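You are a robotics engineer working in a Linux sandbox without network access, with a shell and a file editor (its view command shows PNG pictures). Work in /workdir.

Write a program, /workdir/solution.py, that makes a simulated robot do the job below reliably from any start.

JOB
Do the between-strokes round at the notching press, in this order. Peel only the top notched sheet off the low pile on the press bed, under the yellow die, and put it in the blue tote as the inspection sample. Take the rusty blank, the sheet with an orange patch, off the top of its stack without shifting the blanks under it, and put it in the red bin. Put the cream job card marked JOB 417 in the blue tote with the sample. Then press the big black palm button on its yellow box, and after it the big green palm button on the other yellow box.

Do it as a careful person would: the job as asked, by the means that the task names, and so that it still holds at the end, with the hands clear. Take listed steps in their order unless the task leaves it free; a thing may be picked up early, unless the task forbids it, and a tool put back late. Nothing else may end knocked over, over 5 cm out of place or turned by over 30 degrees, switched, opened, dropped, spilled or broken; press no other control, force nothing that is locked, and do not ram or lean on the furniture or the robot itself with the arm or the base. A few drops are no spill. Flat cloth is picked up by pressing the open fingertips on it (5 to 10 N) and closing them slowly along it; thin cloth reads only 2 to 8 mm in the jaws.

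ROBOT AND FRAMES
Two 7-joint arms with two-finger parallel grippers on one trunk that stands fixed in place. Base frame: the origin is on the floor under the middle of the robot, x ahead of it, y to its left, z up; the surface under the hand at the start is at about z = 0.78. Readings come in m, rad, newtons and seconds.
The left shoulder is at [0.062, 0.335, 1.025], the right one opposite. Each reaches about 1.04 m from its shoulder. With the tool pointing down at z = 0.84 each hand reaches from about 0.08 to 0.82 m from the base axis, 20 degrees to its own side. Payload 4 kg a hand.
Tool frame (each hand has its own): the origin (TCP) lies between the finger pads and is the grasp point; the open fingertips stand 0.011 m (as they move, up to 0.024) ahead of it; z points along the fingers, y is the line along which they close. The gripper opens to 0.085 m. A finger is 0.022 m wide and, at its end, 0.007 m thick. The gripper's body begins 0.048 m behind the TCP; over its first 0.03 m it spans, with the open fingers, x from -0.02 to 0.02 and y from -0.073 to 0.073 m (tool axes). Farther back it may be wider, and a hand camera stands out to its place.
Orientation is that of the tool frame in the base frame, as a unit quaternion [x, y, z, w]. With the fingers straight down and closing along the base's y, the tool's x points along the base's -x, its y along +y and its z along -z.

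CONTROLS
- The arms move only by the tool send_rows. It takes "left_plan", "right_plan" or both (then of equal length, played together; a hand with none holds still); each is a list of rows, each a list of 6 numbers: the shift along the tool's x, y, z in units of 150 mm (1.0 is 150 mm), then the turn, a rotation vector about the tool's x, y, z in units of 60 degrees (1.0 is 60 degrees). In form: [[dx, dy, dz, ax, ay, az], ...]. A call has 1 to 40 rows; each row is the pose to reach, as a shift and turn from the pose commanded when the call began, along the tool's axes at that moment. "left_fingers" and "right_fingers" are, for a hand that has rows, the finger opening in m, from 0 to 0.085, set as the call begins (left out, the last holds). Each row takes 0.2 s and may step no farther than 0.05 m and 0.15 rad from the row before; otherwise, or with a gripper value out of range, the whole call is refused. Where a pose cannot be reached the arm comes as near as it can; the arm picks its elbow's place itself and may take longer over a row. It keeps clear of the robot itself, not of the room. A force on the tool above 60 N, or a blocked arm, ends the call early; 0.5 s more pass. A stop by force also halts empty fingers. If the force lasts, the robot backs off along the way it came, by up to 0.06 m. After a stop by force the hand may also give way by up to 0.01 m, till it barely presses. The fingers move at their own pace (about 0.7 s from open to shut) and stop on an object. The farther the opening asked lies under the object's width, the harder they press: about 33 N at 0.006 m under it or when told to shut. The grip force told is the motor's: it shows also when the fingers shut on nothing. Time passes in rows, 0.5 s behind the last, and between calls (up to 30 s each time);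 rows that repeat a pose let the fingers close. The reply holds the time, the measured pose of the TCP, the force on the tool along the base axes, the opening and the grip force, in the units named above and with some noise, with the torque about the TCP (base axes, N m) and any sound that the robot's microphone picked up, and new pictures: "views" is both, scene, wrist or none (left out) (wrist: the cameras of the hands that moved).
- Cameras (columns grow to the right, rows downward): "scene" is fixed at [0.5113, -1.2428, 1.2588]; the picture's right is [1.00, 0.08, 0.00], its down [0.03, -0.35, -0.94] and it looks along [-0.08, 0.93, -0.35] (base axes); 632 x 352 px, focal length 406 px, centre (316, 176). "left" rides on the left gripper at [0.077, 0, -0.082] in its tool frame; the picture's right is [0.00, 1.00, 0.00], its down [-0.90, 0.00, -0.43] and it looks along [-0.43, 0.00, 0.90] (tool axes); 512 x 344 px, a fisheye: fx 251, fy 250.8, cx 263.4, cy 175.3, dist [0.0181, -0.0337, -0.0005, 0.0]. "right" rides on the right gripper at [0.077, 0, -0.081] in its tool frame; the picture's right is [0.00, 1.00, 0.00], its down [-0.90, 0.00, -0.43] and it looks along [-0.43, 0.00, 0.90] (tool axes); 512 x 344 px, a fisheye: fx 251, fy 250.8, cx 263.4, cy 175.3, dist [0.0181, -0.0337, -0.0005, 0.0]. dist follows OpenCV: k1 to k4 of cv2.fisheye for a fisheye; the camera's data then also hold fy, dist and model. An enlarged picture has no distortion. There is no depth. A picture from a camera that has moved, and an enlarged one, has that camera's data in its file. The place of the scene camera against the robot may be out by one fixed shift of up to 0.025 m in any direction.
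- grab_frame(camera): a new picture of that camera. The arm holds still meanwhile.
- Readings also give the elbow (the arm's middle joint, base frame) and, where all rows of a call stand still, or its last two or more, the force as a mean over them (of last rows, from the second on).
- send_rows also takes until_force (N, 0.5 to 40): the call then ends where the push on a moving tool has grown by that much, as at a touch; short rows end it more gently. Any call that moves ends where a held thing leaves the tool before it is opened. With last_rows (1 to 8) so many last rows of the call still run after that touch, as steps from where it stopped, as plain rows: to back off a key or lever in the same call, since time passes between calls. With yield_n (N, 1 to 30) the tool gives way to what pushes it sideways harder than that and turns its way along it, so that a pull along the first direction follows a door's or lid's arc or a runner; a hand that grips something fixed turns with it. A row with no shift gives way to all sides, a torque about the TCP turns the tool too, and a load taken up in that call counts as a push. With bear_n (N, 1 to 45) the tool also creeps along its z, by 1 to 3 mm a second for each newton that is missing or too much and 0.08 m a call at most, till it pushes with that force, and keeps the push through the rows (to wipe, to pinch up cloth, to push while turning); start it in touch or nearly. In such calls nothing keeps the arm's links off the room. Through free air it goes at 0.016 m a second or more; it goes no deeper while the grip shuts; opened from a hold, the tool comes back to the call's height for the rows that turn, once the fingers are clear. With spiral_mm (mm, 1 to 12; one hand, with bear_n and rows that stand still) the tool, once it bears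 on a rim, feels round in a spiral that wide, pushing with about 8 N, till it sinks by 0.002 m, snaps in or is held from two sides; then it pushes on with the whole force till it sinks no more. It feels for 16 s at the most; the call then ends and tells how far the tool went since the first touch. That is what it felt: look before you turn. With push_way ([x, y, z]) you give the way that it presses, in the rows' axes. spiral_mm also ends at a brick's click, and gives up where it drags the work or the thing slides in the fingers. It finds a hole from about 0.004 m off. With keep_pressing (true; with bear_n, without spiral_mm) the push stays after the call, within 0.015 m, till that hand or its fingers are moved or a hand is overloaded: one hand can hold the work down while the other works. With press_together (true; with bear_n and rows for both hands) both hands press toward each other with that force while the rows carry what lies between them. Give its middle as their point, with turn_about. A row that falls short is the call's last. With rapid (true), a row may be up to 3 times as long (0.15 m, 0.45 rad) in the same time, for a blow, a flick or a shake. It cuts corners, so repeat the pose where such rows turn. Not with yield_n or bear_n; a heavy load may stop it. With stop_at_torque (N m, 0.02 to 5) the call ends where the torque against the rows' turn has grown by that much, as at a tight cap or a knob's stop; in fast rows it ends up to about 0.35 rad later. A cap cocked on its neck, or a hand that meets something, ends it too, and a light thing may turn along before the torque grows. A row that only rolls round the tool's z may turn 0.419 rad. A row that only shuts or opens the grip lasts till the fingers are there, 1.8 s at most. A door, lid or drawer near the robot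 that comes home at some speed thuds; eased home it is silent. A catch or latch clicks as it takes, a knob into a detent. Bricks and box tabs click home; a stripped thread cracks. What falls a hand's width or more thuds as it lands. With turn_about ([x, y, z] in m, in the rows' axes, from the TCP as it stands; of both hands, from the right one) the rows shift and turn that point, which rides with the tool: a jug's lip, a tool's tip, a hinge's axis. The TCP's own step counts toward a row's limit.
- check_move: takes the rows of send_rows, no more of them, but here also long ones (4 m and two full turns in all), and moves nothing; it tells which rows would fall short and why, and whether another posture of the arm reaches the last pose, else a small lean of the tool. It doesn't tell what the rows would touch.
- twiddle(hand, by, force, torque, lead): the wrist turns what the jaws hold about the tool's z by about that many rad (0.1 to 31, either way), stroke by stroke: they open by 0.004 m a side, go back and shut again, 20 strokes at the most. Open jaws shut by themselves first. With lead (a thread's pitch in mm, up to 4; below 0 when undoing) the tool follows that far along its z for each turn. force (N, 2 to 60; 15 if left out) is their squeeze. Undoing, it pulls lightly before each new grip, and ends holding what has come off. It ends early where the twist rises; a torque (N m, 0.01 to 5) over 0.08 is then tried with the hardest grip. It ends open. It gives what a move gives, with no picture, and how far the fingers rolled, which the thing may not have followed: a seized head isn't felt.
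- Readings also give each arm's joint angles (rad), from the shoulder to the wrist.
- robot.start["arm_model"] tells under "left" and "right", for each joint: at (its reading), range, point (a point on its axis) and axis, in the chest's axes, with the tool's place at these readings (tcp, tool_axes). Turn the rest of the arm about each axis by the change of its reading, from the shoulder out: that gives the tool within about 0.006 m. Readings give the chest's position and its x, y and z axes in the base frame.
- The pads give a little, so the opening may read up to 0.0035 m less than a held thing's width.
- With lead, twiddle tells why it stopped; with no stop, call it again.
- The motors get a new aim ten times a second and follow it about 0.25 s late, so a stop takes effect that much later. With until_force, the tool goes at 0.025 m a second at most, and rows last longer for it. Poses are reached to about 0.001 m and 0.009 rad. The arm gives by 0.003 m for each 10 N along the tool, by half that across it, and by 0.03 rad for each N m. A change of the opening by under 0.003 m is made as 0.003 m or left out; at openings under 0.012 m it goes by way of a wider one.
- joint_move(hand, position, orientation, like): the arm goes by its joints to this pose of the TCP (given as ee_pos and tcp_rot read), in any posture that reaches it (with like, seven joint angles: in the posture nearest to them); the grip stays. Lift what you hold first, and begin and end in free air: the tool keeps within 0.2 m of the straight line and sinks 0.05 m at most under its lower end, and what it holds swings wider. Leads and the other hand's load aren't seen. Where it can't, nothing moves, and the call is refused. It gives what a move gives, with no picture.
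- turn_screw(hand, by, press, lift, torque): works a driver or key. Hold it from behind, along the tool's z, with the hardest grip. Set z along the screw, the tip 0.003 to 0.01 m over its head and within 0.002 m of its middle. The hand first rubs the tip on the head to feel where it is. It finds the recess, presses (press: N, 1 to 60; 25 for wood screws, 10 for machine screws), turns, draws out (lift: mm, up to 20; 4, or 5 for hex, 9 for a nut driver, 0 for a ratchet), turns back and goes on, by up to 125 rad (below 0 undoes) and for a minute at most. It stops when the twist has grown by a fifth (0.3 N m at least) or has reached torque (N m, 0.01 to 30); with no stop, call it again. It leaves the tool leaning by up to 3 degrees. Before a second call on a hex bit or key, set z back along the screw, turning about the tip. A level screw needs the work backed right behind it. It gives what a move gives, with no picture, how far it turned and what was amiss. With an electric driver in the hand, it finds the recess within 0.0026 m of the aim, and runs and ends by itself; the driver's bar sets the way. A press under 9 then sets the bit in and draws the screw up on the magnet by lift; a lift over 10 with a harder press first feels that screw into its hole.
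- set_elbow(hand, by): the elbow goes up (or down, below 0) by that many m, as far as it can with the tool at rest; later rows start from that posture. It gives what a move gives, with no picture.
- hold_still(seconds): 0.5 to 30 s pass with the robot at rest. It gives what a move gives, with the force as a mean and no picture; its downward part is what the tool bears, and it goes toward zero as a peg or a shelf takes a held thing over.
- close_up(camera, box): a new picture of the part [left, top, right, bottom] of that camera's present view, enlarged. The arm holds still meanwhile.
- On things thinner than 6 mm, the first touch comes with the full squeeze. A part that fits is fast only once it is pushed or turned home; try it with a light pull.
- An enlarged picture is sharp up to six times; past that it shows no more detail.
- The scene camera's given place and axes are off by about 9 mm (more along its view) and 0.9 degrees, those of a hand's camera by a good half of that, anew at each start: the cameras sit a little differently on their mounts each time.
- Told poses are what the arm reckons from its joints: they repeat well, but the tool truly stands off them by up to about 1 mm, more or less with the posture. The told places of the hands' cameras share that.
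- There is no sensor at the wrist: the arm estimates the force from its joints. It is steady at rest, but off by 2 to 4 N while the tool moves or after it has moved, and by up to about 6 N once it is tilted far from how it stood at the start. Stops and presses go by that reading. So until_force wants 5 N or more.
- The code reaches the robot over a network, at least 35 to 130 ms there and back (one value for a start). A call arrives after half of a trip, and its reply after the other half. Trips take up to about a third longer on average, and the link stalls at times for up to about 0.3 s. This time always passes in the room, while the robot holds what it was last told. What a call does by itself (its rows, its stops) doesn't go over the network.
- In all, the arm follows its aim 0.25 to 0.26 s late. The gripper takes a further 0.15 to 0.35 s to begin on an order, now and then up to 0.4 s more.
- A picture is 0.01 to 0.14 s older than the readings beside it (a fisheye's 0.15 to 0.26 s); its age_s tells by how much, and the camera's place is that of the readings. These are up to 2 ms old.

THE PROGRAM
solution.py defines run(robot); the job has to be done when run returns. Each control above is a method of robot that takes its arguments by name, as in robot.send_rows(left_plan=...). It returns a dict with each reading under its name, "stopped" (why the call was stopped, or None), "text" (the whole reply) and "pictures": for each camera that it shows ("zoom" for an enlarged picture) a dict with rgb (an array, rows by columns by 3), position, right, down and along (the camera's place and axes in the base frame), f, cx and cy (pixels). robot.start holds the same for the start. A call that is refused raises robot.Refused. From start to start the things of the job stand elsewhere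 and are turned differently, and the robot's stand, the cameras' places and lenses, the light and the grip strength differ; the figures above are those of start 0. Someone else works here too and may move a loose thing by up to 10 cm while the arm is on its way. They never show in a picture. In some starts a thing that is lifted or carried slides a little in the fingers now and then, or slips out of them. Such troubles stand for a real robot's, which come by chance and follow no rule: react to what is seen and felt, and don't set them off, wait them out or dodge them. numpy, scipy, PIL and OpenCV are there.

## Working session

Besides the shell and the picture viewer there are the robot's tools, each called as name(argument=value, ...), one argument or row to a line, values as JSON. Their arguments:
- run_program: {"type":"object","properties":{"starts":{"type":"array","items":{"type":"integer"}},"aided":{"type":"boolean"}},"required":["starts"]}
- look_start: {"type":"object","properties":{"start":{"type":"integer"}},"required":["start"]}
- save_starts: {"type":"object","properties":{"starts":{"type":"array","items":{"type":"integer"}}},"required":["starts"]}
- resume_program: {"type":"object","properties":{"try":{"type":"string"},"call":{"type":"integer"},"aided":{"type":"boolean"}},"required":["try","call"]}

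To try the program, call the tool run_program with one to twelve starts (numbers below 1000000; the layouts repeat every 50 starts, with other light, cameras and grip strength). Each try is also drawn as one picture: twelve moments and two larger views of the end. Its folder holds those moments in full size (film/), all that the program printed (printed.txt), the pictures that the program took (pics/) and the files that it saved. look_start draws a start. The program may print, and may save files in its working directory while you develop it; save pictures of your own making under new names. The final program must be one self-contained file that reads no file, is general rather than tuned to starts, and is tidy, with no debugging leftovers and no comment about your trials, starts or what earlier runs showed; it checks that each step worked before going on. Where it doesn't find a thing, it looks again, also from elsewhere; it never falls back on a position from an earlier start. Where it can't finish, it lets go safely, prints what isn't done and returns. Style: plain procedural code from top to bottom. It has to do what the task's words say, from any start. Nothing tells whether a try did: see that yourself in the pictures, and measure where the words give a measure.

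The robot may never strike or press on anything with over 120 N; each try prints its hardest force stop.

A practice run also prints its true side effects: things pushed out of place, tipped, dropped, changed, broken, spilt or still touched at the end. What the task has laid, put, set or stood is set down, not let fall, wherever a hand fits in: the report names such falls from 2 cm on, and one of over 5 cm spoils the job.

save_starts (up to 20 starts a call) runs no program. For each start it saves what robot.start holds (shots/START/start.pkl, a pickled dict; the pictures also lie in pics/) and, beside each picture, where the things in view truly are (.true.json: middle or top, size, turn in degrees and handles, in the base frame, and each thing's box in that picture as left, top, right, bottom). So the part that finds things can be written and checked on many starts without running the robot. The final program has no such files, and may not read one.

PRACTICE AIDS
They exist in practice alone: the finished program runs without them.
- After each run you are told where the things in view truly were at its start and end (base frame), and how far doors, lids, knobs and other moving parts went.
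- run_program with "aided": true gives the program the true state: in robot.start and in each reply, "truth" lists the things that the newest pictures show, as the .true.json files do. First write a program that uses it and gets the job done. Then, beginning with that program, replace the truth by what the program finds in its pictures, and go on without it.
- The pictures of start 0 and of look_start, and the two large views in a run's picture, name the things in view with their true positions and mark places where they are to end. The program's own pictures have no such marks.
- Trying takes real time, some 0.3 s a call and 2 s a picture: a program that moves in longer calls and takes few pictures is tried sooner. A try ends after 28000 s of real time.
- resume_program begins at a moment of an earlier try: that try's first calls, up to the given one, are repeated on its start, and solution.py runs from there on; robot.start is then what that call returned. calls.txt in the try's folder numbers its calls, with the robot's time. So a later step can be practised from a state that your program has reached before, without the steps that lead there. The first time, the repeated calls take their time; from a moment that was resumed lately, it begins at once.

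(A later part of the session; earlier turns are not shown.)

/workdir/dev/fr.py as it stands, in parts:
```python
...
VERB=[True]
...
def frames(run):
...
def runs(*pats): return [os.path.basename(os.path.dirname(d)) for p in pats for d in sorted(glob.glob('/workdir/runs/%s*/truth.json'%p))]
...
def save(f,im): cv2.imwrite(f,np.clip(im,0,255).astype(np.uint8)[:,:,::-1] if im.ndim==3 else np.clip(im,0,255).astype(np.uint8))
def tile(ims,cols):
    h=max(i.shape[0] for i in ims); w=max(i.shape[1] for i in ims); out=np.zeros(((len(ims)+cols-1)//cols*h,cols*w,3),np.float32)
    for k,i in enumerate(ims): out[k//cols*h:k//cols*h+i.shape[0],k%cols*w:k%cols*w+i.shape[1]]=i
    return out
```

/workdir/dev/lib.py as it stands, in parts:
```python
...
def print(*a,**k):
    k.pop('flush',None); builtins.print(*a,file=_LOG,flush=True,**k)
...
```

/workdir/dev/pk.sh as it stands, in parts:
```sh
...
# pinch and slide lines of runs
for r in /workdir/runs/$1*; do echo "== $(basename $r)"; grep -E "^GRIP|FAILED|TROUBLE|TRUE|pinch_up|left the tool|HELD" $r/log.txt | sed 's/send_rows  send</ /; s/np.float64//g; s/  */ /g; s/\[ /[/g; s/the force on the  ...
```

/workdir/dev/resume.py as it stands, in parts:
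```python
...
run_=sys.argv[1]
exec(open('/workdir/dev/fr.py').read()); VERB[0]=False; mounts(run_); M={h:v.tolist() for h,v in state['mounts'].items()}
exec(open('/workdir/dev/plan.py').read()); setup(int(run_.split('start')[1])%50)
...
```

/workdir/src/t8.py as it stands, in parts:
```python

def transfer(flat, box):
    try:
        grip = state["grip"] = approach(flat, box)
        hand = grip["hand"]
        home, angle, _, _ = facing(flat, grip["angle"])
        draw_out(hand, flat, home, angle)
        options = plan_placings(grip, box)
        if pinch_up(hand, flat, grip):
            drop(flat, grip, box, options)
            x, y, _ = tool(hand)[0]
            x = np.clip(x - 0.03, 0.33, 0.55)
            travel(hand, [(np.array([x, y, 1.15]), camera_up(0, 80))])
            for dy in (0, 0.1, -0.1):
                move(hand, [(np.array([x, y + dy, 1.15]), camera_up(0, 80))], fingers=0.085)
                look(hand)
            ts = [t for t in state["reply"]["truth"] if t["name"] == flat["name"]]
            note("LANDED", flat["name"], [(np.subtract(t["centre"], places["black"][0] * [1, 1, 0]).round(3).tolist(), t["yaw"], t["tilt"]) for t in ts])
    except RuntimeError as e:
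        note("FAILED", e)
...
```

run_program(
  starts=[232,233,234,235,236,237,238,239,240,243],
  aided=true,
)

```text
start 232: the program ran to its end; ended at 331 s after 157 calls; force stops 0; side effects: notched on the floor; blank stained was dropped, not set down; rusty blank was let fall 23 cm into its place; picture: runs/055_start232/film.png
truly, at the start (base frame, m): notched sheet middle [0.819, -0.103, 0.787], turned -77.0 degrees; dispatch tote middle [0.347, -0.556, 0.84], turned 128.0 degrees; rusty blank middle [0.702, 0.334, 0.88], turned -90.0 degrees; reject bin middle [0.368, 0.18, 0.843], turned 9.0 degrees; job card middle [0.3, -0.226, 0.811], turned -90.0 degrees; black palm button middle [0.535, 0.08, 0.849], slid to -0.0 (shut 0.0, open 0.006); green palm button middle [0.535, -0.3, 0.849], slid to -0.0 (shut 0.0, open 0.006); sanding block middle [0.3, -0.226, 0.795], turned -90.0 degrees; counter reset button middle [0.515, 0.255, 0.852], slid to -0.0 (shut 0.0, open 0.005)
truly, at the end (base frame, m): notched sheet middle [0.888, -0.189, 0.036], turned -180.0 degrees; dispatch tote middle [0.347, -0.556, 0.84], turned 128.0 degrees; rusty blank middle [0.466, 0.215, 0.83], turned -81.0 degrees; reject bin middle [0.364, 0.178, 0.843], turned 9.0 degrees; job card middle [0.3, -0.216, 0.811], turned -90.0 degrees; black palm button middle [0.535, 0.08, 0.849], slid to -0.0 (shut 0.0, open 0.006); green palm button middle [0.535, -0.3, 0.849], slid to -0.0 (shut 0.0, open 0.006); sanding block middle [0.3, -0.226, 0.795], turned -90.0 degrees; big spanner middle [0.255, 0.774, 0.785], turned -88.0 degrees; marker pen middle [0.35, 0.75, 0.789], turned -82.0 degrees; emergency stop knob middle [0.535, 0.53, 0.869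], slid to 0.0 (shut 0.0, open 0.008); counter reset button middle [0.515, 0.255, 0.852], slid to -0.0 (shut 0.0, open 0.005)
truly, parts that move: black palm button slides from 0 (shut) to 6 (open) mm: -0 at the start, -0 to -0 on the way, -0 at the end; green palm button slides from 0 (shut) to 6 (open) mm: -0 at the start, -0 to -0 on the way, -0 at the end; counter reset button slides from 0 (shut) to 5 (open) mm: -0 at the start, -0 to -0 on the way, -0 at the end; mode selector turns from 0 (shut) to 60 (open) degrees: 0 at the start, 0 to 0 on the way, 0 at the end; stop button slides from 0 (shut) to 5 (open) mm: -0 at the start, -0 to -0 on the way, -0 at the end; emergency stop knob slides from 0 (shut) to 8 (open) mm: 0 at the start, 0 to 0 on the way, 0 at the end; start button slides from 0 (shut) to 5 (open) mm: -0 at the start, -0 to -0 on the way, -0 at the end; mains isolator turns from 0 (shut) to 90 (open) degrees: 90 at the start, 90 to 90 on the way, 90 at the end
The round is done.

start 233: the program ran to its end; ended at 369 s after 177 calls; force stops 0; side effects: notched on the floor; job card is still touched; blank stained was dropped, not set down; rusty blank was let fall 25 cm into its place; picture: runs/055_start233/film.png
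truly, at the start (base frame, m): notched sheet middle [0.819, -0.103, 0.787], turned -77.0 degrees; dispatch tote middle [0.34, -0.269, 0.84], turned -90.0 degrees; rusty blank middle [0.702, 0.334, 0.88], turned -90.0 degrees; reject bin middle [0.316, 0.37, 0.842], turned 59.0 degrees; job card middle [0.3, 0.061, 0.811], turned -90.0 degrees; black palm button middle [0.535, 0.08, 0.849], slid to -0.0 (shut 0.0, open 0.006); green palm button middle [0.535, -0.3, 0.849], slid to -0.0 (shut 0.0, open 0.006); counter reset button middle [0.515, 0.255, 0.852], slid to -0.0 (shut 0.0, open 0.005); mode selector middle [0.53, 0.35, 0.854], turned to 0.0 degrees (shut 0.0, open 60.0); sanding block middle [0.3, 0.061, 0.795], turned -90.0 degrees; stop button middle [0.52, 0.415, 0.852], slid to -0.0 (shut 0.0, open 0.005); steel blank middle [0.702, 0.334, 0.879], turned -91.0 degrees; steel blank middle [0.702, 0.334, 0.879], turned -91.0 degrees; steel blank middle [0.702, 0.334, 0.878], turned -91.0 degrees; steel blank middle [0.703, 0.334, 0.877], turned -91.0 degrees; steel blank middle [0.701, 0.335, 0.875], turned -92.0 degrees
truly, at the end (base frame, m): dispatch tote middle [0.34, -0.269, 0.84], turned -90.0 degrees; rusty blank middle [0.304, 0.381, 0.844], turned 60.0 degrees; reject bin middle [0.318, 0.371, 0.843], turned 60.0 degrees; job card middle [0.149, 0.072, 0.741], turned -89.0 degrees; black palm button middle [0.535, 0.08, 0.849], slid to -0.0 (shut 0.0, open 0.006); green palm button middle [0.535, -0.3, 0.849], slid to -0.0 (shut 0.0, open 0.006); sanding block middle [0.292, 0.061, 0.795], turned -89.0 degrees; big spanner middle [0.255, 0.774, 0.785], turned -88.0 degrees; marker pen middle [0.35, 0.75, 0.789], turned -82.0 degrees;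 emergency stop knob middle [0.535, 0.53, 0.869], slid to 0.0 (shut 0.0, open 0.008)
truly, parts that move: black palm button slides from 0 (shut) to 6 (open) mm: -0 at the start, -0 to -0 on the way, -0 at the end; green palm button slides from 0 (shut) to 6 (open) mm: -0 at the start, -0 to -0 on the way, -0 at the end; counter reset button slides from 0 (shut) to 5 (open) mm: -0 at the start, -0 to -0 on the way, -0 at the end; mode selector turns from 0 (shut) to 60 (open) degrees: 0 at the start, 0 to 0 on the way, 0 at the end; stop button slides from 0 (shut) to 5 (open) mm: -0 at the start, -0 to -0 on the way, -0 at the end; emergency stop knob slides from 0 (shut) to 8 (open) mm: 0 at the start, 0 to 0 on the way, 0 at the end; start button slides from 0 (shut) to 5 (open) mm: -0 at the start, -0 to -0 on the way, -0 at the end; mains isolator turns from 0 (shut) to 90 (open) degrees: 90 at the start, 90 to 90 on the way, 90 at the end
The round is done.

start 234: the program ran to its end; ended at 327 s after 151 calls; force stops 0; side effects: notched on the floor; blank stained was dropped, not set down; job card was dropped, not set down; rusty blank was let fall 7 cm into its place; job card was let fall 20 cm into its place; picture: runs/055_start234/film.png
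truly, at the start (base frame, m): notched sheet middle [0.819, -0.103, 0.787], turned -77.0 degrees; dispatch tote middle [0.363, -0.555, 0.84], turned 160.0 degrees; rusty blank middle [0.702, 0.334, 0.88], turned -90.0 degrees; reject bin middle [0.321, 0.164, 0.843], turned -112.0 degrees; job card middle [0.3, -0.213, 0.811], turned -90.0 degrees; black palm button middle [0.535, 0.08, 0.849], slid to -0.0 (shut 0.0, open 0.006); green palm button middle [0.535, -0.3, 0.849], slid to -0.0 (shut 0.0, open 0.006); counter reset button middle [0.515, 0.255, 0.852], slid to -0.0 (shut 0.0, open 0.005); sanding block middle [0.3, -0.213, 0.795], turned -90.0 degrees; mode selector middle [0.53, 0.35, 0.854], turned to 0.0 degrees (shut 0.0, open 60.0)
truly, at the end (base frame, m): notched sheet middle [0.788, -0.184, 0.021], turned 11.0 degrees; dispatch tote middle [0.363, -0.555, 0.84], turned 160.0 degrees; rusty blank middle [0.676, 0.314, 0.88], turned -114.0 degrees; reject bin middle [0.321, 0.164, 0.843], turned -112.0 degrees; job card middle [0.411, -0.128, 0.781], turned -121.0 degrees; black palm button middle [0.535, 0.08, 0.849], slid to -0.0 (shut 0.0, open 0.006); green palm button middle [0.535, -0.3, 0.849], slid to -0.0 (shut 0.0, open 0.006); sanding block middle [0.304, -0.185, 0.795], turned -93.0 degrees; big spanner middle [0.255, 0.774, 0.785], turned -88.0 degrees; marker pen middle [0.35, 0.75, 0.789], turned -82.0 degrees; emergency stop knob middle [0.535, 0.53, 0.869], slid to 0.0 (shut 0.0, open 0.008)
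truly, parts that move: black palm button slides from 0 (shut) to 6 (open) mm: -0 at the start, -0 to -0 on the way, -0 at the end; green palm button slides from 0 (shut) to 6 (open) mm: -0 at the start, -0 to -0 on the way, -0 at the end; counter reset button slides from 0 (shut) to 5 (open) mm: -0 at the start, -0 to -0 on the way, -0 at the end; mode selector turns from 0 (shut) to 60 (open) degrees: 0 at the start, 0 to 0 on the way, 0 at the end; stop button slides from 0 (shut) to 5 (open) mm: -0 at the start, -0 to -0 on the way, -0 at the end; start button slides from 0 (shut) to 5 (open) mm: -0 at the start, -0 to -0 on the way, -0 at the end; emergency stop knob slides from 0 (shut) to 8 (open) mm: 0 at the start, 0 to 0 on the way, 0 at the end; mains isolator turns from 0 (shut) to 90 (open) degrees: 90 at the start, 90 to 90 on the way, 90 at the end
The round is done.

start 235: the program ran to its end; ended at 365 s after 167 calls; force stops 0; side effects: notched on the floor; blank stained on the floor; blank stained was dropped, not set down; job card was dropped, not set down; rusty blank was let fall 118 cm into its place; job card was let fall 19 cm into its place; picture: runs/055_start235/film.png
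truly, at the start (base frame, m): notched sheet middle [0.869, -0.003, 0.787], turned -77.0 degrees; dispatch tote middle [0.433, -0.445, 0.84], turned 63.0 degrees; rusty blank middle [0.752, 0.434, 0.88], turned -90.0 degrees; reject bin middle [0.385, 0.191, 0.842], turned -61.0 degrees; job card middle [0.35, -0.018, 0.811], turned -90.0 degrees; black palm button middle [0.585, 0.18, 0.849], slid to -0.0 (shut 0.0, open 0.006); green palm button middle [0.585, -0.2, 0.849], slid to -0.0 (shut 0.0, open 0.006); counter reset button middle [0.565, 0.355, 0.852], slid to -0.0 (shut 0.0, open 0.005); sanding block middle [0.35, -0.018, 0.795], turned -90.0 degrees; mode selector middle [0.58, 0.45, 0.854], turned to 0.0 degrees (shut 0.0, open 60.0)
truly, at the end (base frame, m): dispatch tote middle [0.433, -0.445, 0.84], turned 63.0 degrees; rusty blank middle [0.319, -0.221, 0.0], turned 148.0 degrees; reject bin middle [0.385, 0.191, 0.842], turned -61.0 degrees; job card middle [0.453, -0.112, 0.781], turned -98.0 degrees; black palm button middle [0.585, 0.18, 0.849], slid to -0.0 (shut 0.0, open 0.006); green palm button middle [0.585, -0.2, 0.849], slid to -0.0 (shut 0.0, open 0.006); sanding block middle [0.349, -0.027, 0.795], turned -91.0 degrees; big spanner middle [0.305, 0.874, 0.785], turned -88.0 degrees
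truly, parts that move: black palm button slides from 0 (shut) to 6 (open) mm: -0 at the start, -0 to -0 on the way, -0 at the end; green palm button slides from 0 (shut) to 6 (open) mm: -0 at the start, -0 to -0 on the way, -0 at the end; counter reset button slides from 0 (shut) to 5 (open) mm: -0 at the start, -0 to -0 on the way, -0 at the end; mode selector turns from 0 (shut) to 60 (open) degrees: 0 at the start, 0 to 0 on the way, 0 at the end; stop button slides from 0 (shut) to 5 (open) mm: -0 at the start, -0 to -0 on the way, -0 at the end; start button slides from 0 (shut) to 5 (open) mm: -0 at the start, -0 to -0 on the way, -0 at the end; emergency stop knob slides from 0 (shut) to 8 (open) mm: 0 at the start, 0 to 0 on the way, 0 at the end; mains isolator turns from 0 (shut) to 90 (open) degrees: 90 at the start, 90 to 90 on the way, 90 at the end
The round is done.

start 236: the program ran to its end; ended at 364 s after 167 calls; force stops 0; side effects: notched on the floor; notched was dropped, not set down; blank stained was dropped, not set down; job card was dropped, not set down; notched sheet was let fall 78 cm into its place; rusty blank was let fall 6 cm into its place; picture: runs/055_start236/film.png
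truly, at the start (base frame, m): notched sheet middle [0.819, -0.153, 0.787], turned -77.0 degrees; dispatch tote middle [0.334, -0.418, 0.84], turned 96.0 degrees; rusty blank middle [0.702, 0.284, 0.88], turned -90.0 degrees; reject bin middle [0.346, 0.3, 0.842], turned -1.0 degrees; job card middle [0.3, -0.039, 0.811], turned -90.0 degrees; black palm button middle [0.535, 0.03, 0.849], slid to -0.0 (shut 0.0, open 0.006); green palm button middle [0.535, -0.35, 0.849], slid to -0.0 (shut 0.0, open 0.006); counter reset button middle [0.515, 0.205, 0.852], slid to -0.0 (shut 0.0, open 0.005); mode selector middle [0.53, 0.3, 0.854], turned to 0.0 degrees (shut 0.0, open 60.0); stop button middle [0.52, 0.365, 0.852], slid to -0.0 (shut 0.0, open 0.005); steel blank middle [0.702, 0.284, 0.879], turned -91.0 degrees; steel blank middle [0.702, 0.284, 0.879], turned -91.0 degrees; steel blank middle [0.702, 0.284, 0.878], turned -91.0 degrees; steel blank middle [0.703, 0.284, 0.877], turned -91.0 degrees; steel blank middle [0.701, 0.285, 0.875], turned -92.0 degrees; steel blank middle [0.702, 0.285, 0.876], turned -91.0 degrees
truly, at the end (base frame, m): notched sheet middle [0.87, -0.192, 0.027], turned -126.0 degrees; dispatch tote middle [0.334, -0.418, 0.84], turned 96.0 degrees; rusty blank middle [0.693, 0.265, 0.88], turned -94.0 degrees; reject bin middle [0.346, 0.3, 0.842], turned -1.0 degrees; job card middle [0.382, -0.017, 0.781], turned -91.0 degrees; black palm button middle [0.535, 0.03, 0.849], slid to -0.0 (shut 0.0, open 0.006); green palm button middle [0.535, -0.35, 0.849], slid to -0.0 (shut 0.0, open 0.006); sanding block middle [0.308, -0.039, 0.795], turned -89.0 degrees; big spanner middle [0.255, 0.724, 0.785], turned -88.0 degrees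; marker pen middle [0.35, 0.7, 0.789], turned -82.0 degrees
truly, parts that move: black palm button slides from 0 (shut) to 6 (open) mm: -0 at the start, -0 to -0 on the way, -0 at the end; green palm button slides from 0 (shut) to 6 (open) mm: -0 at the start, -0 to -0 on the way, -0 at the end; counter reset button slides from 0 (shut) to 5 (open) mm: -0 at the start, -0 to -0 on the way, -0 at the end; mode selector turns from 0 (shut) to 60 (open) degrees: 0 at the start, 0 to 0 on the way, 0 at the end; stop button slides from 0 (shut) to 5 (open) mm: -0 at the start, -0 to -0 on the way, -0 at the end; start button slides from 0 (shut) to 5 (open) mm: -0 at the start, -0 to -0 on the way, -0 at the end; emergency stop knob slides from 0 (shut) to 8 (open) mm: 0 at the start, 0 to 0 on the way, 0 at the end; mains isolator turns from 0 (shut) to 90 (open) degrees: 90 at the start, 90 to 90 on the way, 90 at the end
The round is done.

start 237: the program ran to its end; ended at 329 s after 151 calls; force stops 0; side effects: notched was dropped, not set down; blank stained was dropped, not set down; job card was dropped, not set down; notched sheet was let fall 25 cm into its place; rusty blank was let fall 16 cm into its place; job card was let fall 20 cm into its place; picture: runs/055_start237/film.png
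truly, at the start (base frame, m): notched sheet middle [0.819, -0.153, 0.787], turned -77.0 degrees; dispatch tote middle [0.36, -0.458, 0.84], turned -147.0 degrees; rusty blank middle [0.702, 0.284, 0.88], turned -90.0 degrees; reject bin middle [0.338, 0.315, 0.842], turned -98.0 degrees; job card middle [0.3, 0.013, 0.811], turned -90.0 degrees; black palm button middle [0.535, 0.03, 0.849], slid to -0.0 (shut 0.0, open 0.006); green palm button middle [0.535, -0.35, 0.849], slid to -0.0 (shut 0.0, open 0.006); counter reset button middle [0.515, 0.205, 0.852], slid to -0.0 (shut 0.0, open 0.005); mode selector middle [0.53, 0.3, 0.854], turned to 0.0 degrees (shut 0.0, open 60.0); sanding block middle [0.3, 0.013, 0.795], turned -90.0 degrees; stop button middle [0.52, 0.365, 0.852], slid to -0.0 (shut 0.0, open 0.005)
truly, at the end (base frame, m): notched sheet middle [0.569, -0.124, 0.782], turned -101.0 degrees; dispatch tote middle [0.36, -0.458, 0.84], turned -147.0 degrees; rusty blank middle [0.471, 0.229, 0.882], turned -133.0 degrees; reject bin middle [0.335, 0.317, 0.843], turned -98.0 degrees; job card middle [0.39, 0.123, 0.781], turned -38.0 degrees; black palm button middle [0.535, 0.03, 0.849], slid to -0.0 (shut 0.0, open 0.006); green palm button middle [0.535, -0.35, 0.849], slid to -0.0 (shut 0.0, open 0.006); sanding block middle [0.309, 0.013, 0.795], turned -89.0 degrees; big spanner middle [0.255, 0.724, 0.785], turned -88.0 degrees; marker pen middle [0.35, 0.7, 0.789], turned -82.0 degrees
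truly, parts that move: black palm button slides from 0 (shut) to 6 (open) mm: -0 at the start, -0 to -0 on the way, -0 at the end; green palm button slides from 0 (shut) to 6 (open) mm: -0 at the start, -0 to -0 on the way, -0 at the end; counter reset button slides from 0 (shut) to 5 (open) mm: -0 at the start, -0 to -0 on the way, -0 at the end; mode selector turns from 0 (shut) to 60 (open) degrees: 0 at the start, 0 to 0.2 on the way, 0.2 at the end; stop button slides from 0 (shut) to 5 (open) mm: -0 at the start, -0 to -0 on the way, -0 at the end; start button slides from 0 (shut) to 5 (open) mm: -0 at the start, -0 to -0 on the way, -0 at the end; emergency stop knob slides from 0 (shut) to 8 (open) mm: 0 at the start, 0 to 0 on the way, 0 at the end; mains isolator turns from 0 (shut) to 90 (open) degrees: 90 at the start, 90 to 90 on the way, 90 at the end
The round is done.

start 238: the program ran to its end; ended at 383 s after 186 calls; force stops 0; side effects: notched on the floor; notched was dropped, not set down; blank stained was dropped, not set down; job card was dropped, not set down; notched sheet was let fall 92 cm into its place; rusty blank was let fall 8 cm into its place; picture: runs/055_start238/film.png
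truly, at the start (base frame, m): notched sheet middle [0.819, -0.103, 0.787], turned -77.0 degrees; dispatch tote middle [0.367, -0.309, 0.84], turned 71.0 degrees; rusty blank middle [0.702, 0.334, 0.88], turned -90.0 degrees; reject bin middle [0.285, 0.346, 0.842], turned 178.0 degrees; job card middle [0.3, 0.076, 0.811], turned -90.0 degrees; black palm button middle [0.535, 0.08, 0.849], slid to -0.0 (shut 0.0, open 0.006); green palm button middle [0.535, -0.3, 0.849], slid to -0.0 (shut 0.0, open 0.006); counter reset button middle [0.515, 0.255, 0.852], slid to -0.0 (shut 0.0, open 0.005); mode selector middle [0.53, 0.35, 0.854], turned to 0.0 degrees (shut 0.0, open 60.0); sanding block middle [0.3, 0.076, 0.795], turned -90.0 degrees; stop button middle [0.52, 0.415, 0.852], slid to -0.0 (shut 0.0, open 0.005); steel blank middle [0.702, 0.334, 0.879], turned -91.0 degrees; steel blank middle [0.702, 0.334, 0.879], turned -91.0 degrees; steel blank middle [0.702, 0.334, 0.878], turned -91.0 degrees; steel blank middle [0.702, 0.334, 0.877], turned -91.0 degrees; steel blank middle [0.701, 0.335, 0.875], turned -92.0 degrees
truly, at the end (base frame, m): notched sheet middle [0.978, -0.737, 0.002], turned -2.0 degrees; dispatch tote middle [0.367, -0.309, 0.84], turned 71.0 degrees; rusty blank middle [0.67, 0.304, 0.88], turned -123.0 degrees; reject bin middle [0.285, 0.346, 0.842], turned 178.0 degrees; job card middle [0.406, -0.006, 0.781], turned -104.0 degrees; black palm button middle [0.535, 0.08, 0.849], slid to -0.0 (shut 0.0, open 0.006); green palm button middle [0.535, -0.3, 0.849], slid to -0.0 (shut 0.0, open 0.006); sanding block middle [0.301, 0.074, 0.795], turned -90.0 degrees; big spanner middle [0.255, 0.774, 0.785], turned -88.0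 degrees; marker pen middle [0.35, 0.75, 0.789], turned -82.0 degrees; emergency stop knob middle [0.535, 0.53, 0.869], slid to 0.0 (shut 0.0, open 0.008)
truly, parts that move: black palm button slides from 0 (shut) to 6 (open) mm: -0 at the start, -0 to -0 on the way, -0 at the end; green palm button slides from 0 (shut) to 6 (open) mm: -0 at the start, -0 to -0 on the way, -0 at the end; counter reset button slides from 0 (shut) to 5 (open) mm: -0 at the start, -0 to -0 on the way, -0 at the end; mode selector turns from 0 (shut) to 60 (open) degrees: 0 at the start, 0 to 0 on the way, 0 at the end; stop button slides from 0 (shut) to 5 (open) mm: -0 at the start, -0 to -0 on the way, -0 at the end; emergency stop knob slides from 0 (shut) to 8 (open) mm: 0 at the start, 0 to 0 on the way, 0 at the end; start button slides from 0 (shut) to 5 (open) mm: -0 at the start, -0 to -0 on the way, -0 at the end; mains isolator turns from 0 (shut) to 90 (open) degrees: 90 at the start, 90 to 90 on the way, 90 at the end
The round is done.

start 239: the program ran to its end; ended at 364 s after 180 calls; force stops 0; side effects: notched on the floor; job card was dropped, not set down; blank stained was dropped, not set down; rusty blank was let fall 5 cm into its place; job card was let fall 29 cm into its place; picture: runs/055_start239/film.png
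truly, at the start (base frame, m): notched sheet middle [0.869, -0.203, 0.787], turned -77.0 degrees; dispatch tote middle [0.408, -0.399, 0.84], turned 66.0 degrees; rusty blank middle [0.752, 0.234, 0.88], turned -90.0 degrees; reject bin middle [0.377, 0.142, 0.842], turned 179.0 degrees; job card middle [0.35, -0.054, 0.811], turned -90.0 degrees; black palm button middle [0.585, -0.02, 0.849], slid to -0.0 (shut 0.0, open 0.006); green palm button middle [0.585, -0.4, 0.849], slid to -0.0 (shut 0.0, open 0.006); counter reset button middle [0.565, 0.155, 0.852], slid to -0.0 (shut 0.0, open 0.005); mode selector middle [0.58, 0.25, 0.854], turned to 0.0 degrees (shut 0.0, open 60.0); stop button middle [0.57, 0.315, 0.852], slid to -0.0 (shut 0.0, open 0.005); start button middle [0.57, 0.365, 0.852], slid to -0.0 (shut 0.0, open 0.005); steel blank middle [0.752, 0.234, 0.879], turned -91.0 degrees; steel blank middle [0.752, 0.234, 0.879], turned -91.0 degrees; steel blank middle [0.751, 0.235, 0.875], turned -92.0 degrees; steel blank middle [0.752, 0.235, 0.876], turned -91.0 degrees; strapped blank bundle middle [0.753, 0.236, 0.859], turned -92.0 degrees
truly, at the end (base frame, m): dispatch tote middle [0.408, -0.399, 0.84], turned 66.0 degrees; rusty blank middle [0.734, 0.21, 0.88], turned -106.0 degrees; reject bin middle [0.377, 0.142, 0.842], turned 179.0 degrees; job card middle [0.416, -0.066, 0.781], turned -89.0 degrees; black palm button middle [0.585, -0.02, 0.849], slid to -0.0 (shut 0.0, open 0.006); green palm button middle [0.585, -0.4, 0.849], slid to -0.0 (shut 0.0, open 0.006); sanding block middle [0.34, -0.055, 0.795], turned -89.0 degrees; big spanner middle [0.305, 0.674, 0.785], turned -88.0 degrees; marker pen middle [0.4, 0.65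, 0.789], turned -82.0 degrees
truly, parts that move: black palm button slides from 0 (shut) to 6 (open) mm: -0 at the start, -0 to -0 on the way, -0 at the end; green palm button slides from 0 (shut) to 6 (open) mm: -0 at the start, -0 to -0 on the way, -0 at the end; counter reset button slides from 0 (shut) to 5 (open) mm: -0 at the start, -0 to -0 on the way, -0 at the end; mode selector turns from 0 (shut) to 60 (open) degrees: 0 at the start, 0 to 0 on the way, 0 at the end; stop button slides from 0 (shut) to 5 (open) mm: -0 at the start, -0 to -0 on the way, -0 at the end; start button slides from 0 (shut) to 5 (open) mm: -0 at the start, -0 to -0 on the way, -0 at the end; emergency stop knob slides from 0 (shut) to 8 (open) mm: 0 at the start, 0 to 0 on the way, 0 at the end; mains isolator turns from 0 (shut) to 90 (open) degrees: 90 at the start, 90 to 90 on the way, 90 at the end
The round is done.

start 240: the program ran to its end; ended at 322 s after 151 calls; force stops 0; side effects: notched on the floor; blank stained was dropped, not set down; job card was dropped, not set down; rusty blank was let fall 23 cm into its place; job card was let fall 15 cm into its place; picture: runs/055_start240/film.png
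truly, at the start (base frame, m): notched sheet middle [0.819, -0.203, 0.787], turned -77.0 degrees; dispatch tote middle [0.343, -0.365, 0.84], turned 85.0 degrees; rusty blank middle [0.702, 0.234, 0.88], turned -90.0 degrees; reject bin middle [0.397, 0.261, 0.842], turned -178.0 degrees; job card middle [0.3, -0.052, 0.811], turned -90.0 degrees; black palm button middle [0.535, -0.02, 0.849], slid to -0.0 (shut 0.0, open 0.006); green palm button middle [0.535, -0.4, 0.849], slid to -0.0 (shut 0.0, open 0.006); counter reset button middle [0.515, 0.155, 0.852], slid to -0.0 (shut 0.0, open 0.005); mode selector middle [0.53, 0.25, 0.854], turned to 0.0 degrees (shut 0.0, open 60.0); stop button middle [0.52, 0.315, 0.852], slid to -0.0 (shut 0.0, open 0.005); sanding block middle [0.3, -0.052, 0.795], turned -90.0 degrees; start button middle [0.52, 0.365, 0.852], slid to -0.0 (shut 0.0, open 0.005)
truly, at the end (base frame, m): dispatch tote middle [0.343, -0.365, 0.84], turned 85.0 degrees; rusty blank middle [0.407, 0.306, 0.856], turned 45.0 degrees; reject bin middle [0.395, 0.26, 0.843], turned -177.0 degrees; job card middle [0.308, -0.041, 0.811], turned -91.0 degrees; black palm button middle [0.535, -0.02, 0.849], slid to -0.0 (shut 0.0, open 0.006); green palm button middle [0.535, -0.4, 0.849], slid to -0.0 (shut 0.0, open 0.006); sanding block middle [0.326, -0.052, 0.795], turned -88.0 degrees; big spanner middle [0.255, 0.674, 0.785], turned -88.0 degrees; marker pen middle [0.35, 0.65, 0.789], turned -82.0 degrees
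truly, parts that move: black palm button slides from 0 (shut) to 6 (open) mm: -0 at the start, -0 to -0 on the way, -0 at the end; green palm button slides from 0 (shut) to 6 (open) mm: -0 at the start, -0 to -0 on the way, -0 at the end; counter reset button slides from 0 (shut) to 5 (open) mm: -0 at the start, -0 to -0 on the way, -0 at the end; mode selector turns from 0 (shut) to 60 (open) degrees: 0 at the start, 0 to 0 on the way, 0 at the end; stop button slides from 0 (shut) to 5 (open) mm: -0 at the start, -0 to -0 on the way, -0 at the end; start button slides from 0 (shut) to 5 (open) mm: -0 at the start, -0 to -0 on the way, -0 at the end; emergency stop knob slides from 0 (shut) to 8 (open) mm: 0 at the start, 0 to 0 on the way, 0 at the end; mains isolator turns from 0 (shut) to 90 (open) degrees: 90 at the start, 90 to 90 on the way, 90 at the end
The round is done.

start 243: the program ran to its end; ended at 429 s after 219 calls; force stops 0; side effects: blank stained was dropped, not set down; job card was dropped, not set down; rusty blank was let fall 11 cm into its place; job card was let fall 24 cm into its place; picture: runs/055_start243/film.png
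truly, at the start (base frame, m): notched sheet middle [0.819, -0.203, 0.787], turned -77.0 degrees; dispatch tote middle [0.351, -0.622, 0.84], turned -104.0 degrees; rusty blank middle [0.702, 0.234, 0.88], turned -90.0 degrees; reject bin middle [0.307, 0.22, 0.842], turned -34.0 degrees; job card middle [0.331, -0.14, 0.811], turned -90.0 degrees; black palm button middle [0.535, -0.02, 0.849], slid to -0.0 (shut 0.0, open 0.006); green palm button middle [0.535, -0.4, 0.849], slid to -0.0 (shut 0.0, open 0.006); counter reset button middle [0.515, 0.155, 0.852], slid to -0.0 (shut 0.0, open 0.005); mode selector middle [0.53, 0.25, 0.854], turned to 0.0 degrees (shut 0.0, open 60.0); stop button middle [0.52, 0.315, 0.852], slid to -0.0 (shut 0.0, open 0.005); steel blank middle [0.702, 0.234, 0.879], turned -91.0 degrees; steel blank middle [0.702, 0.234, 0.879], turned -91.0 degrees; steel blank middle [0.702, 0.234, 0.878], turned -91.0 degrees; steel blank middle [0.701, 0.235, 0.875], turned -92.0 degrees; steel blank middle [0.702, 0.235, 0.876], turned -91.0 degrees; strapped blank bundle middle [0.703, 0.236, 0.859], turned -92.0 degrees
truly, at the end (base frame, m): notched sheet middle [0.34, -0.668, 0.82], turned 166.0 degrees; dispatch tote middle [0.351, -0.622, 0.84], turned -104.0 degrees; rusty blank middle [0.599, 0.178, 0.867], turned -110.0 degrees; reject bin middle [0.307, 0.22, 0.842], turned -34.0 degrees; job card middle [0.463, -0.315, 0.783], turned -5.0 degrees; black palm button middle [0.535, -0.02, 0.849], slid to -0.0 (shut 0.0, open 0.006); green palm button middle [0.535, -0.4, 0.849], slid to -0.0 (shut 0.0, open 0.006); big spanner middle [0.255, 0.674, 0.785], turned -88.0 degrees; marker pen middle [0.35, 0.65, 0.789], turned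 -82.0 degrees; sanding block middle [0.332, -0.15, 0.795], turned -90.0 degrees
truly, parts that move: black palm button slides from 0 (shut) to 6 (open) mm: -0 at the start, -0 to -0 on the way, -0 at the end; green palm button slides from 0 (shut) to 6 (open) mm: -0 at the start, -0 to -0 on the way, -0 at the end; counter reset button slides from 0 (shut) to 5 (open) mm: -0 at the start, -0 to -0 on the way, -0 at the end; mode selector turns from 0 (shut) to 60 (open) degrees: 0 at the start, 0 to 0 on the way, 0 at the end; stop button slides from 0 (shut) to 5 (open) mm: -0 at the start, -0 to -0 on the way, -0 at the end; start button slides from 0 (shut) to 5 (open) mm: -0 at the start, -0 to -0 on the way, -0 at the end; emergency stop knob slides from 0 (shut) to 8 (open) mm: 0 at the start, 0 to 0 on the way, 0 at the end; shank nut turns from 0 (shut) to 360 (open) degrees: 0 at the start, 0 to 0 on the way, 0 at the end
The round is done.
```

```bash
cd /workdir; for d in runs/055_*; do echo "$(basename $d)"; grep -E "^(DROP|LANDED|FAILED)" $d/log.txt | sed 's/  */ /g' | paste - - | sed 's/LANDED [a-z]* [a-z]*//; s/DROP//' | cut -c1-150; done
cat > /tmp/m.py <<'EOF'
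exec(open('/workdir/dev/fr.py').read()); VERB[0]=False
ims=[]
for run in runs('055'):
    F=[f for f in frames(run) if f['who'][:2]==['look','transfer']]
    for k in range(3,len(F),3):
        im=cv2.imread(F[k]['file'])[:,:,::-1][20:290,80:440]
        im=cv2.resize(im,None,fx=0.85,fy=0.85,interpolation=cv2.INTER_AREA).copy(); cv2.putText(im,run[-3:],(2,12),0,0.45,(255,255,0),1); ims.append(im)
save('/tmp/o.png',tile(ims,4))
EOF
python /tmp/m.py
```

```text
055_start232
 notched sheet 0.16 [ 0.6274 -0.1267 0.9715]	 [([0.351, -0.268, 0.036], -180.0, 16)]
 rusty blank 0.74 [0.4318 0.2066 1.1155]	 [([-0.071, 0.136, 0.83], -81.0, 125)]
055_start233
 notched sheet 0.9 [ 0.4844 -0.5261 1.195 ]	 [([-0.826, -1.05, 0.0], -89.0, 0)]
 rusty blank 0.97 [0.3596 0.3493 1.1658]	 [([-0.231, 0.302, 0.844], 60.0, 139)]
 job card 0.46 [0.249 0.0586 1.1293]	 [([-0.386, -0.007, 0.741], -89.0, 180)]
055_start234
 notched sheet 0.25 [ 0.5746 -0.1273 1.0175]	 [([0.255, -0.263, 0.021], 11.0, 8)]
 rusty blank 0.05 [0.6075 0.2957 1.0156]	 [([0.143, 0.235, 0.88], -114.0, 0)]
 job card 0.22 [ 0.2963 -0.1482 1.0614]	 [([-0.122, -0.207, 0.781], -121.0, 0)]
055_start235
 notched sheet 0.8 [ 0.5404 -0.4571 1.1764]	 [([0.039, -0.259, 0.005], 34.0, 2)]
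 rusty blank 0.86 [0.5156 0.0006 1.2796]	FAILED the left arm was stopped on its way (stopped (left hand): the held thing left the tool; the commanded 
 job card 0.16 [ 0.3499 -0.0814 1.0521]	 [([-0.131, -0.29, 0.781], -98.0, 0)]
055_start236
 notched sheet 0.21 [ 0.602 -0.1746 0.994 ]	 [([0.336, -0.222, 0.027], -126.0, 4)]
 rusty blank 0.06 [0.6127 0.246 1.0157]	 [([0.159, 0.235, 0.88], -94.0, 0)]
 job card 0.39 [ 0.3569 -0.0379 1.1108]	 [([-0.152, -0.047, 0.781], -91.0, 0)]
055_start237
 notched sheet 0.42 [ 0.4502 -0.1767 1.1294]	 [([0.035, -0.154, 0.782], -101.0, 179)]
 rusty blank 0.44 [0.4505 0.2467 1.1309]	 [([-0.063, 0.199, 0.882], -133.0, 44)]
 job card 0.28 [0.3552 0.0142 1.073 ]	 [([-0.144, 0.093, 0.781], -38.0, 0)]
055_start238
 notched sheet 0.26 [ 0.5506 -0.1259 1.039 ]	 [([0.444, -0.816, 0.002], -2.0, 2)]
 rusty blank 0.01 [0.6122 0.2954 1.0164]	 [([0.136, 0.225, 0.88], -123.0, 0)]
 job card 0.18 [0.3011 0.0185 1.0698]	 [([-0.128, -0.085, 0.781], -104.0, 0)]
055_start239
 notched sheet 0.09 [ 0.6977 -0.2241 0.9436]	 [([0.262, -0.022, 0.106], 175.0, 72)]
 rusty blank 0.09 [0.6285 0.199 1.03 ]	 [([0.15, 0.229, 0.88], -106.0, 0)]
 job card 0.57 [ 0.3524 -0.122 1.1376]	 [([-0.168, -0.047, 0.781], -89.0, 180)]
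055_start240
 notched sheet 0.04 [ 0.7043 -0.2272 0.9032]	 [([0.085, -0.595, 0.0], 170.0, 0)]
 rusty blank 0.7 [0.4312 0.2084 1.1447]	 [([-0.13, 0.324, 0.856], 45.0, 139)]
 job card 0.23 [ 0.3557 -0.052 1.0343]	 [([-0.229, -0.023, 0.811], -91.0, 180)]
055_start243
 notched sheet 0.97 [ 0.3925 -0.5951 1.1678]	 [([-0.195, -0.65, 0.82], 166.0, 158)]
 rusty blank 0.25 [0.5038 0.1991 1.0923]	 [([0.064, 0.196, 0.867], -110.0, 18)]
 job card 0.62 [ 0.3945 -0.3107 1.1508]	 [([-0.072, -0.297, 0.783], -5.0, 2)]
```

View /tmp/o.png

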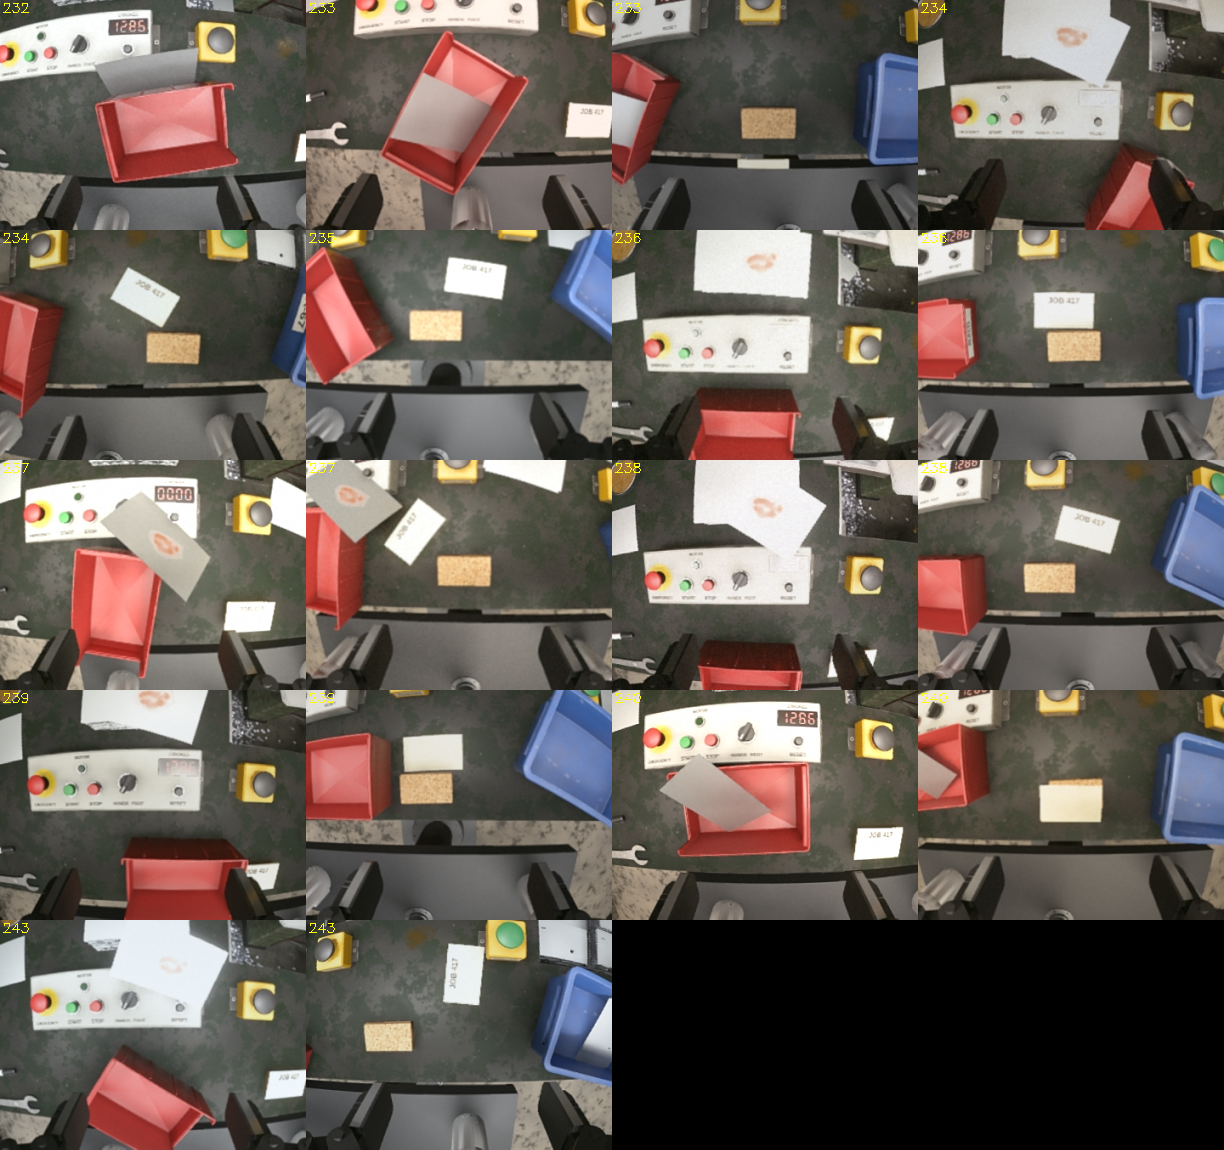

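```bash
cd /workdir; for r in 040_start205 040_start209 053_start223 043_start212 053_start222; do echo "== $r"; n=$(grep -n "held thing left\|joints_to.* t$" runs/$r/log.txt | head -1 | cut -d: -f1); n=${n:-$(grep -n "w 0.0 " runs/$r/log.txt | grep hover | head -1 | cut -d: -f1)}; head -$n runs/$r/log.txt | grep -E "^ *[0-9]+ " | tail -7 | sed 's/send_rows  send</ /; s/  */ /g; s/F \[[^]]*\]//' | cut -c1-100; done
python - <<'EOF'
import glob,re
# grip force through carries
for f in sorted(glob.glob('/workdir/runs/054_*/log.txt')+glob.glob('/workdir/runs/04[34]_*/log.txt')):
    seq=[];out=[]
    for l in open(f):
        m=re.match(r' *\d+ +([\d.]+) [lr] \S+ +(\S+) .* w (\S+) (\S+)',l)
        if not m: continue
        if 0.0003<float(m[3])<0.005 and float(m[4])>0.5: seq.append(round(float(m[4])))
        elif seq: out.append(seq); seq=[]
    print(f[14:26],[s for s in out if len(s)>1 and min(s)<0.75*max(s)])
EOF
```

```text
== 040_start205
108 229.0 l move<rise [0.5498 0.1967 1.1303]  w 0.0008 5.2 
109 233.2 l joint_move joints_to<travel<hover [0.4044 0.0631 1.1708]  w 0.0008 4.9 [ 0.7 0.2 -0.1 1.
111 234.3 l grab_frame look<hover<transfer [0.4048 0.0634 1.1704]  w 0.0008 5.2 
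112 236.0 l move<hover [0.409 0.0642 1.0427]  w 0.0008 5.2 
113 236.9 l move<hover [0.4085 0.0619 1.044 ]  w 0.0008 4.8 
115 238.0 l grab_frame look<hover<transfer [0.4085 0.062 1.0439]  w 0.0008 5.0 
116 240.5 l move<set_down [0.4244 0.0619 0.9106]  w 0.0008 19.9 the held thing left the tool
== 040_start209
 65 150.3 r touch<pinch_up [ 0.7285 -0.2254 0.7872]  w 0.0328 0.6 the force on the tool change
 66 151.4 r pinch_up<take [ 0.7291 -0.2258 0.7853]  w 0.0336 3.7 
 67 153.2 r pinch_up<take [ 0.7315 -0.2258 0.7902]  w 0.0228 16.6 
 68 157.2 r pinch_up<take [ 0.75 -0.2199 0.8523]  w 0.0008 9.2 
 69 158.5 r move<transfer [ 0.7009 -0.2322 0.9027]  w 0.0008 8.7 
 70 161.7 r move<rise [ 0.55 -0.2328 1.1299]  w 0.0008 8.4 
 71 166.2 r joint_move joints_to<travel<hover [ 0.3693 -0.5563 1.1686]  w 0.0 25.0 [-0.3 0. 0.4 1.5 
== 053_start223
 74 171.6 r move<pinch_up [ 0.7332 -0.1698 0.7902]  w 0.0445 0.0 
 75 173.8 r touch<pinch_up [ 0.7339 -0.1701 0.7819]  w 0.0449 0.6 the force on the tool change
 76 174.9 r pinch_up<transfer [ 0.7343 -0.1697 0.7804]  w 0.0459 4.5 
 77 176.7 r pinch_up<transfer [ 0.7384 -0.1691 0.789 ]  w 0.0299 22.3 
 78 180.7 r pinch_up<transfer [ 0.7537 -0.1649 0.851 ]  w 0.0007 7.0 
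 79 184.2 r move<rise [ 0.5506 -0.177 1.1308]  w 0.0007 7.1 
 80 185.7 r joint_move joints_to<travel<hover [ 0.5342 -0.284 1.1376]  w 0.0 1.2 [-0.4 0.2 -0.7 1.4 
== 043_start212
 99 221.8 l pinch_up<take [0.6181 0.2453 0.8785]  w 0.0338 4.6 
100 223.4 l pinch_up<take [0.6202 0.245 0.8835]  w 0.0216 35.5 
101 227.3 l pinch_up<take [0.6395 0.245 0.946 ]  w 0.0007 28.4 
102 231.6 l move<rise [0.55 0.2458 1.1313]  w 0.0007 28.3 
103 232.6 l move<rise [0.5498 0.2449 1.1295]  w 0.0007 29.0 
104 237.3 l joint_move joints_to<travel<hover [0.0342 0.7809 1.3048]  w 0.0007 28.5 [-1.5 0.1 -0.5 1
105 242.2 l joint_move joints_to<travel<hover [0.3824 0.1929 1.2044]  w 0.0 28.4 [ 0.3 -0. -0.4 1.4 
== 053_start222
140 314.5 r send_rows pinch_up<transfer [ 0.3005 -0.2022 0.9258]  w 0.0024 16.8 
141 317.5 r move<rise [ 0.3015 -0.2033 1.1306]  w 0.0024 17.5 
142 318.5 r move<rise [ 0.2998 -0.2017 1.1296]  w 0.0024 17.5 
143 322.1 r joint_move joints_to<travel<hover [ 0.3902 -0.5747 1.1696]  w 0.0009 15.3 [-0.5 0.2 0. 1
145 323.2 r grab_frame look<hover<carry [ 0.3903 -0.574 1.1698]  w 0.0009 15.0 
146 326.7 r move<set_down [ 0.3872 -0.5414 0.9129]  w 0.0009 14.9 
147 332.4 r touch<set_down [ 0.3887 -0.5395 0.8658]  w 0.0 18.6 the held thing left the tool
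043_start188 []
043_start191 []
043_start205 []
043_start209 []
043_start211 []
043_start212 []
044_start191 []
044_start211 []
044_start212 []
044_start213 []
044_start214 []
044_start215 []
044_start217 []
044_start219 []
054_start223 []
054_start225 []
054_start226 []
054_start227 []
054_start228 []
054_start229 []
054_start230 []
054_start231 []
```

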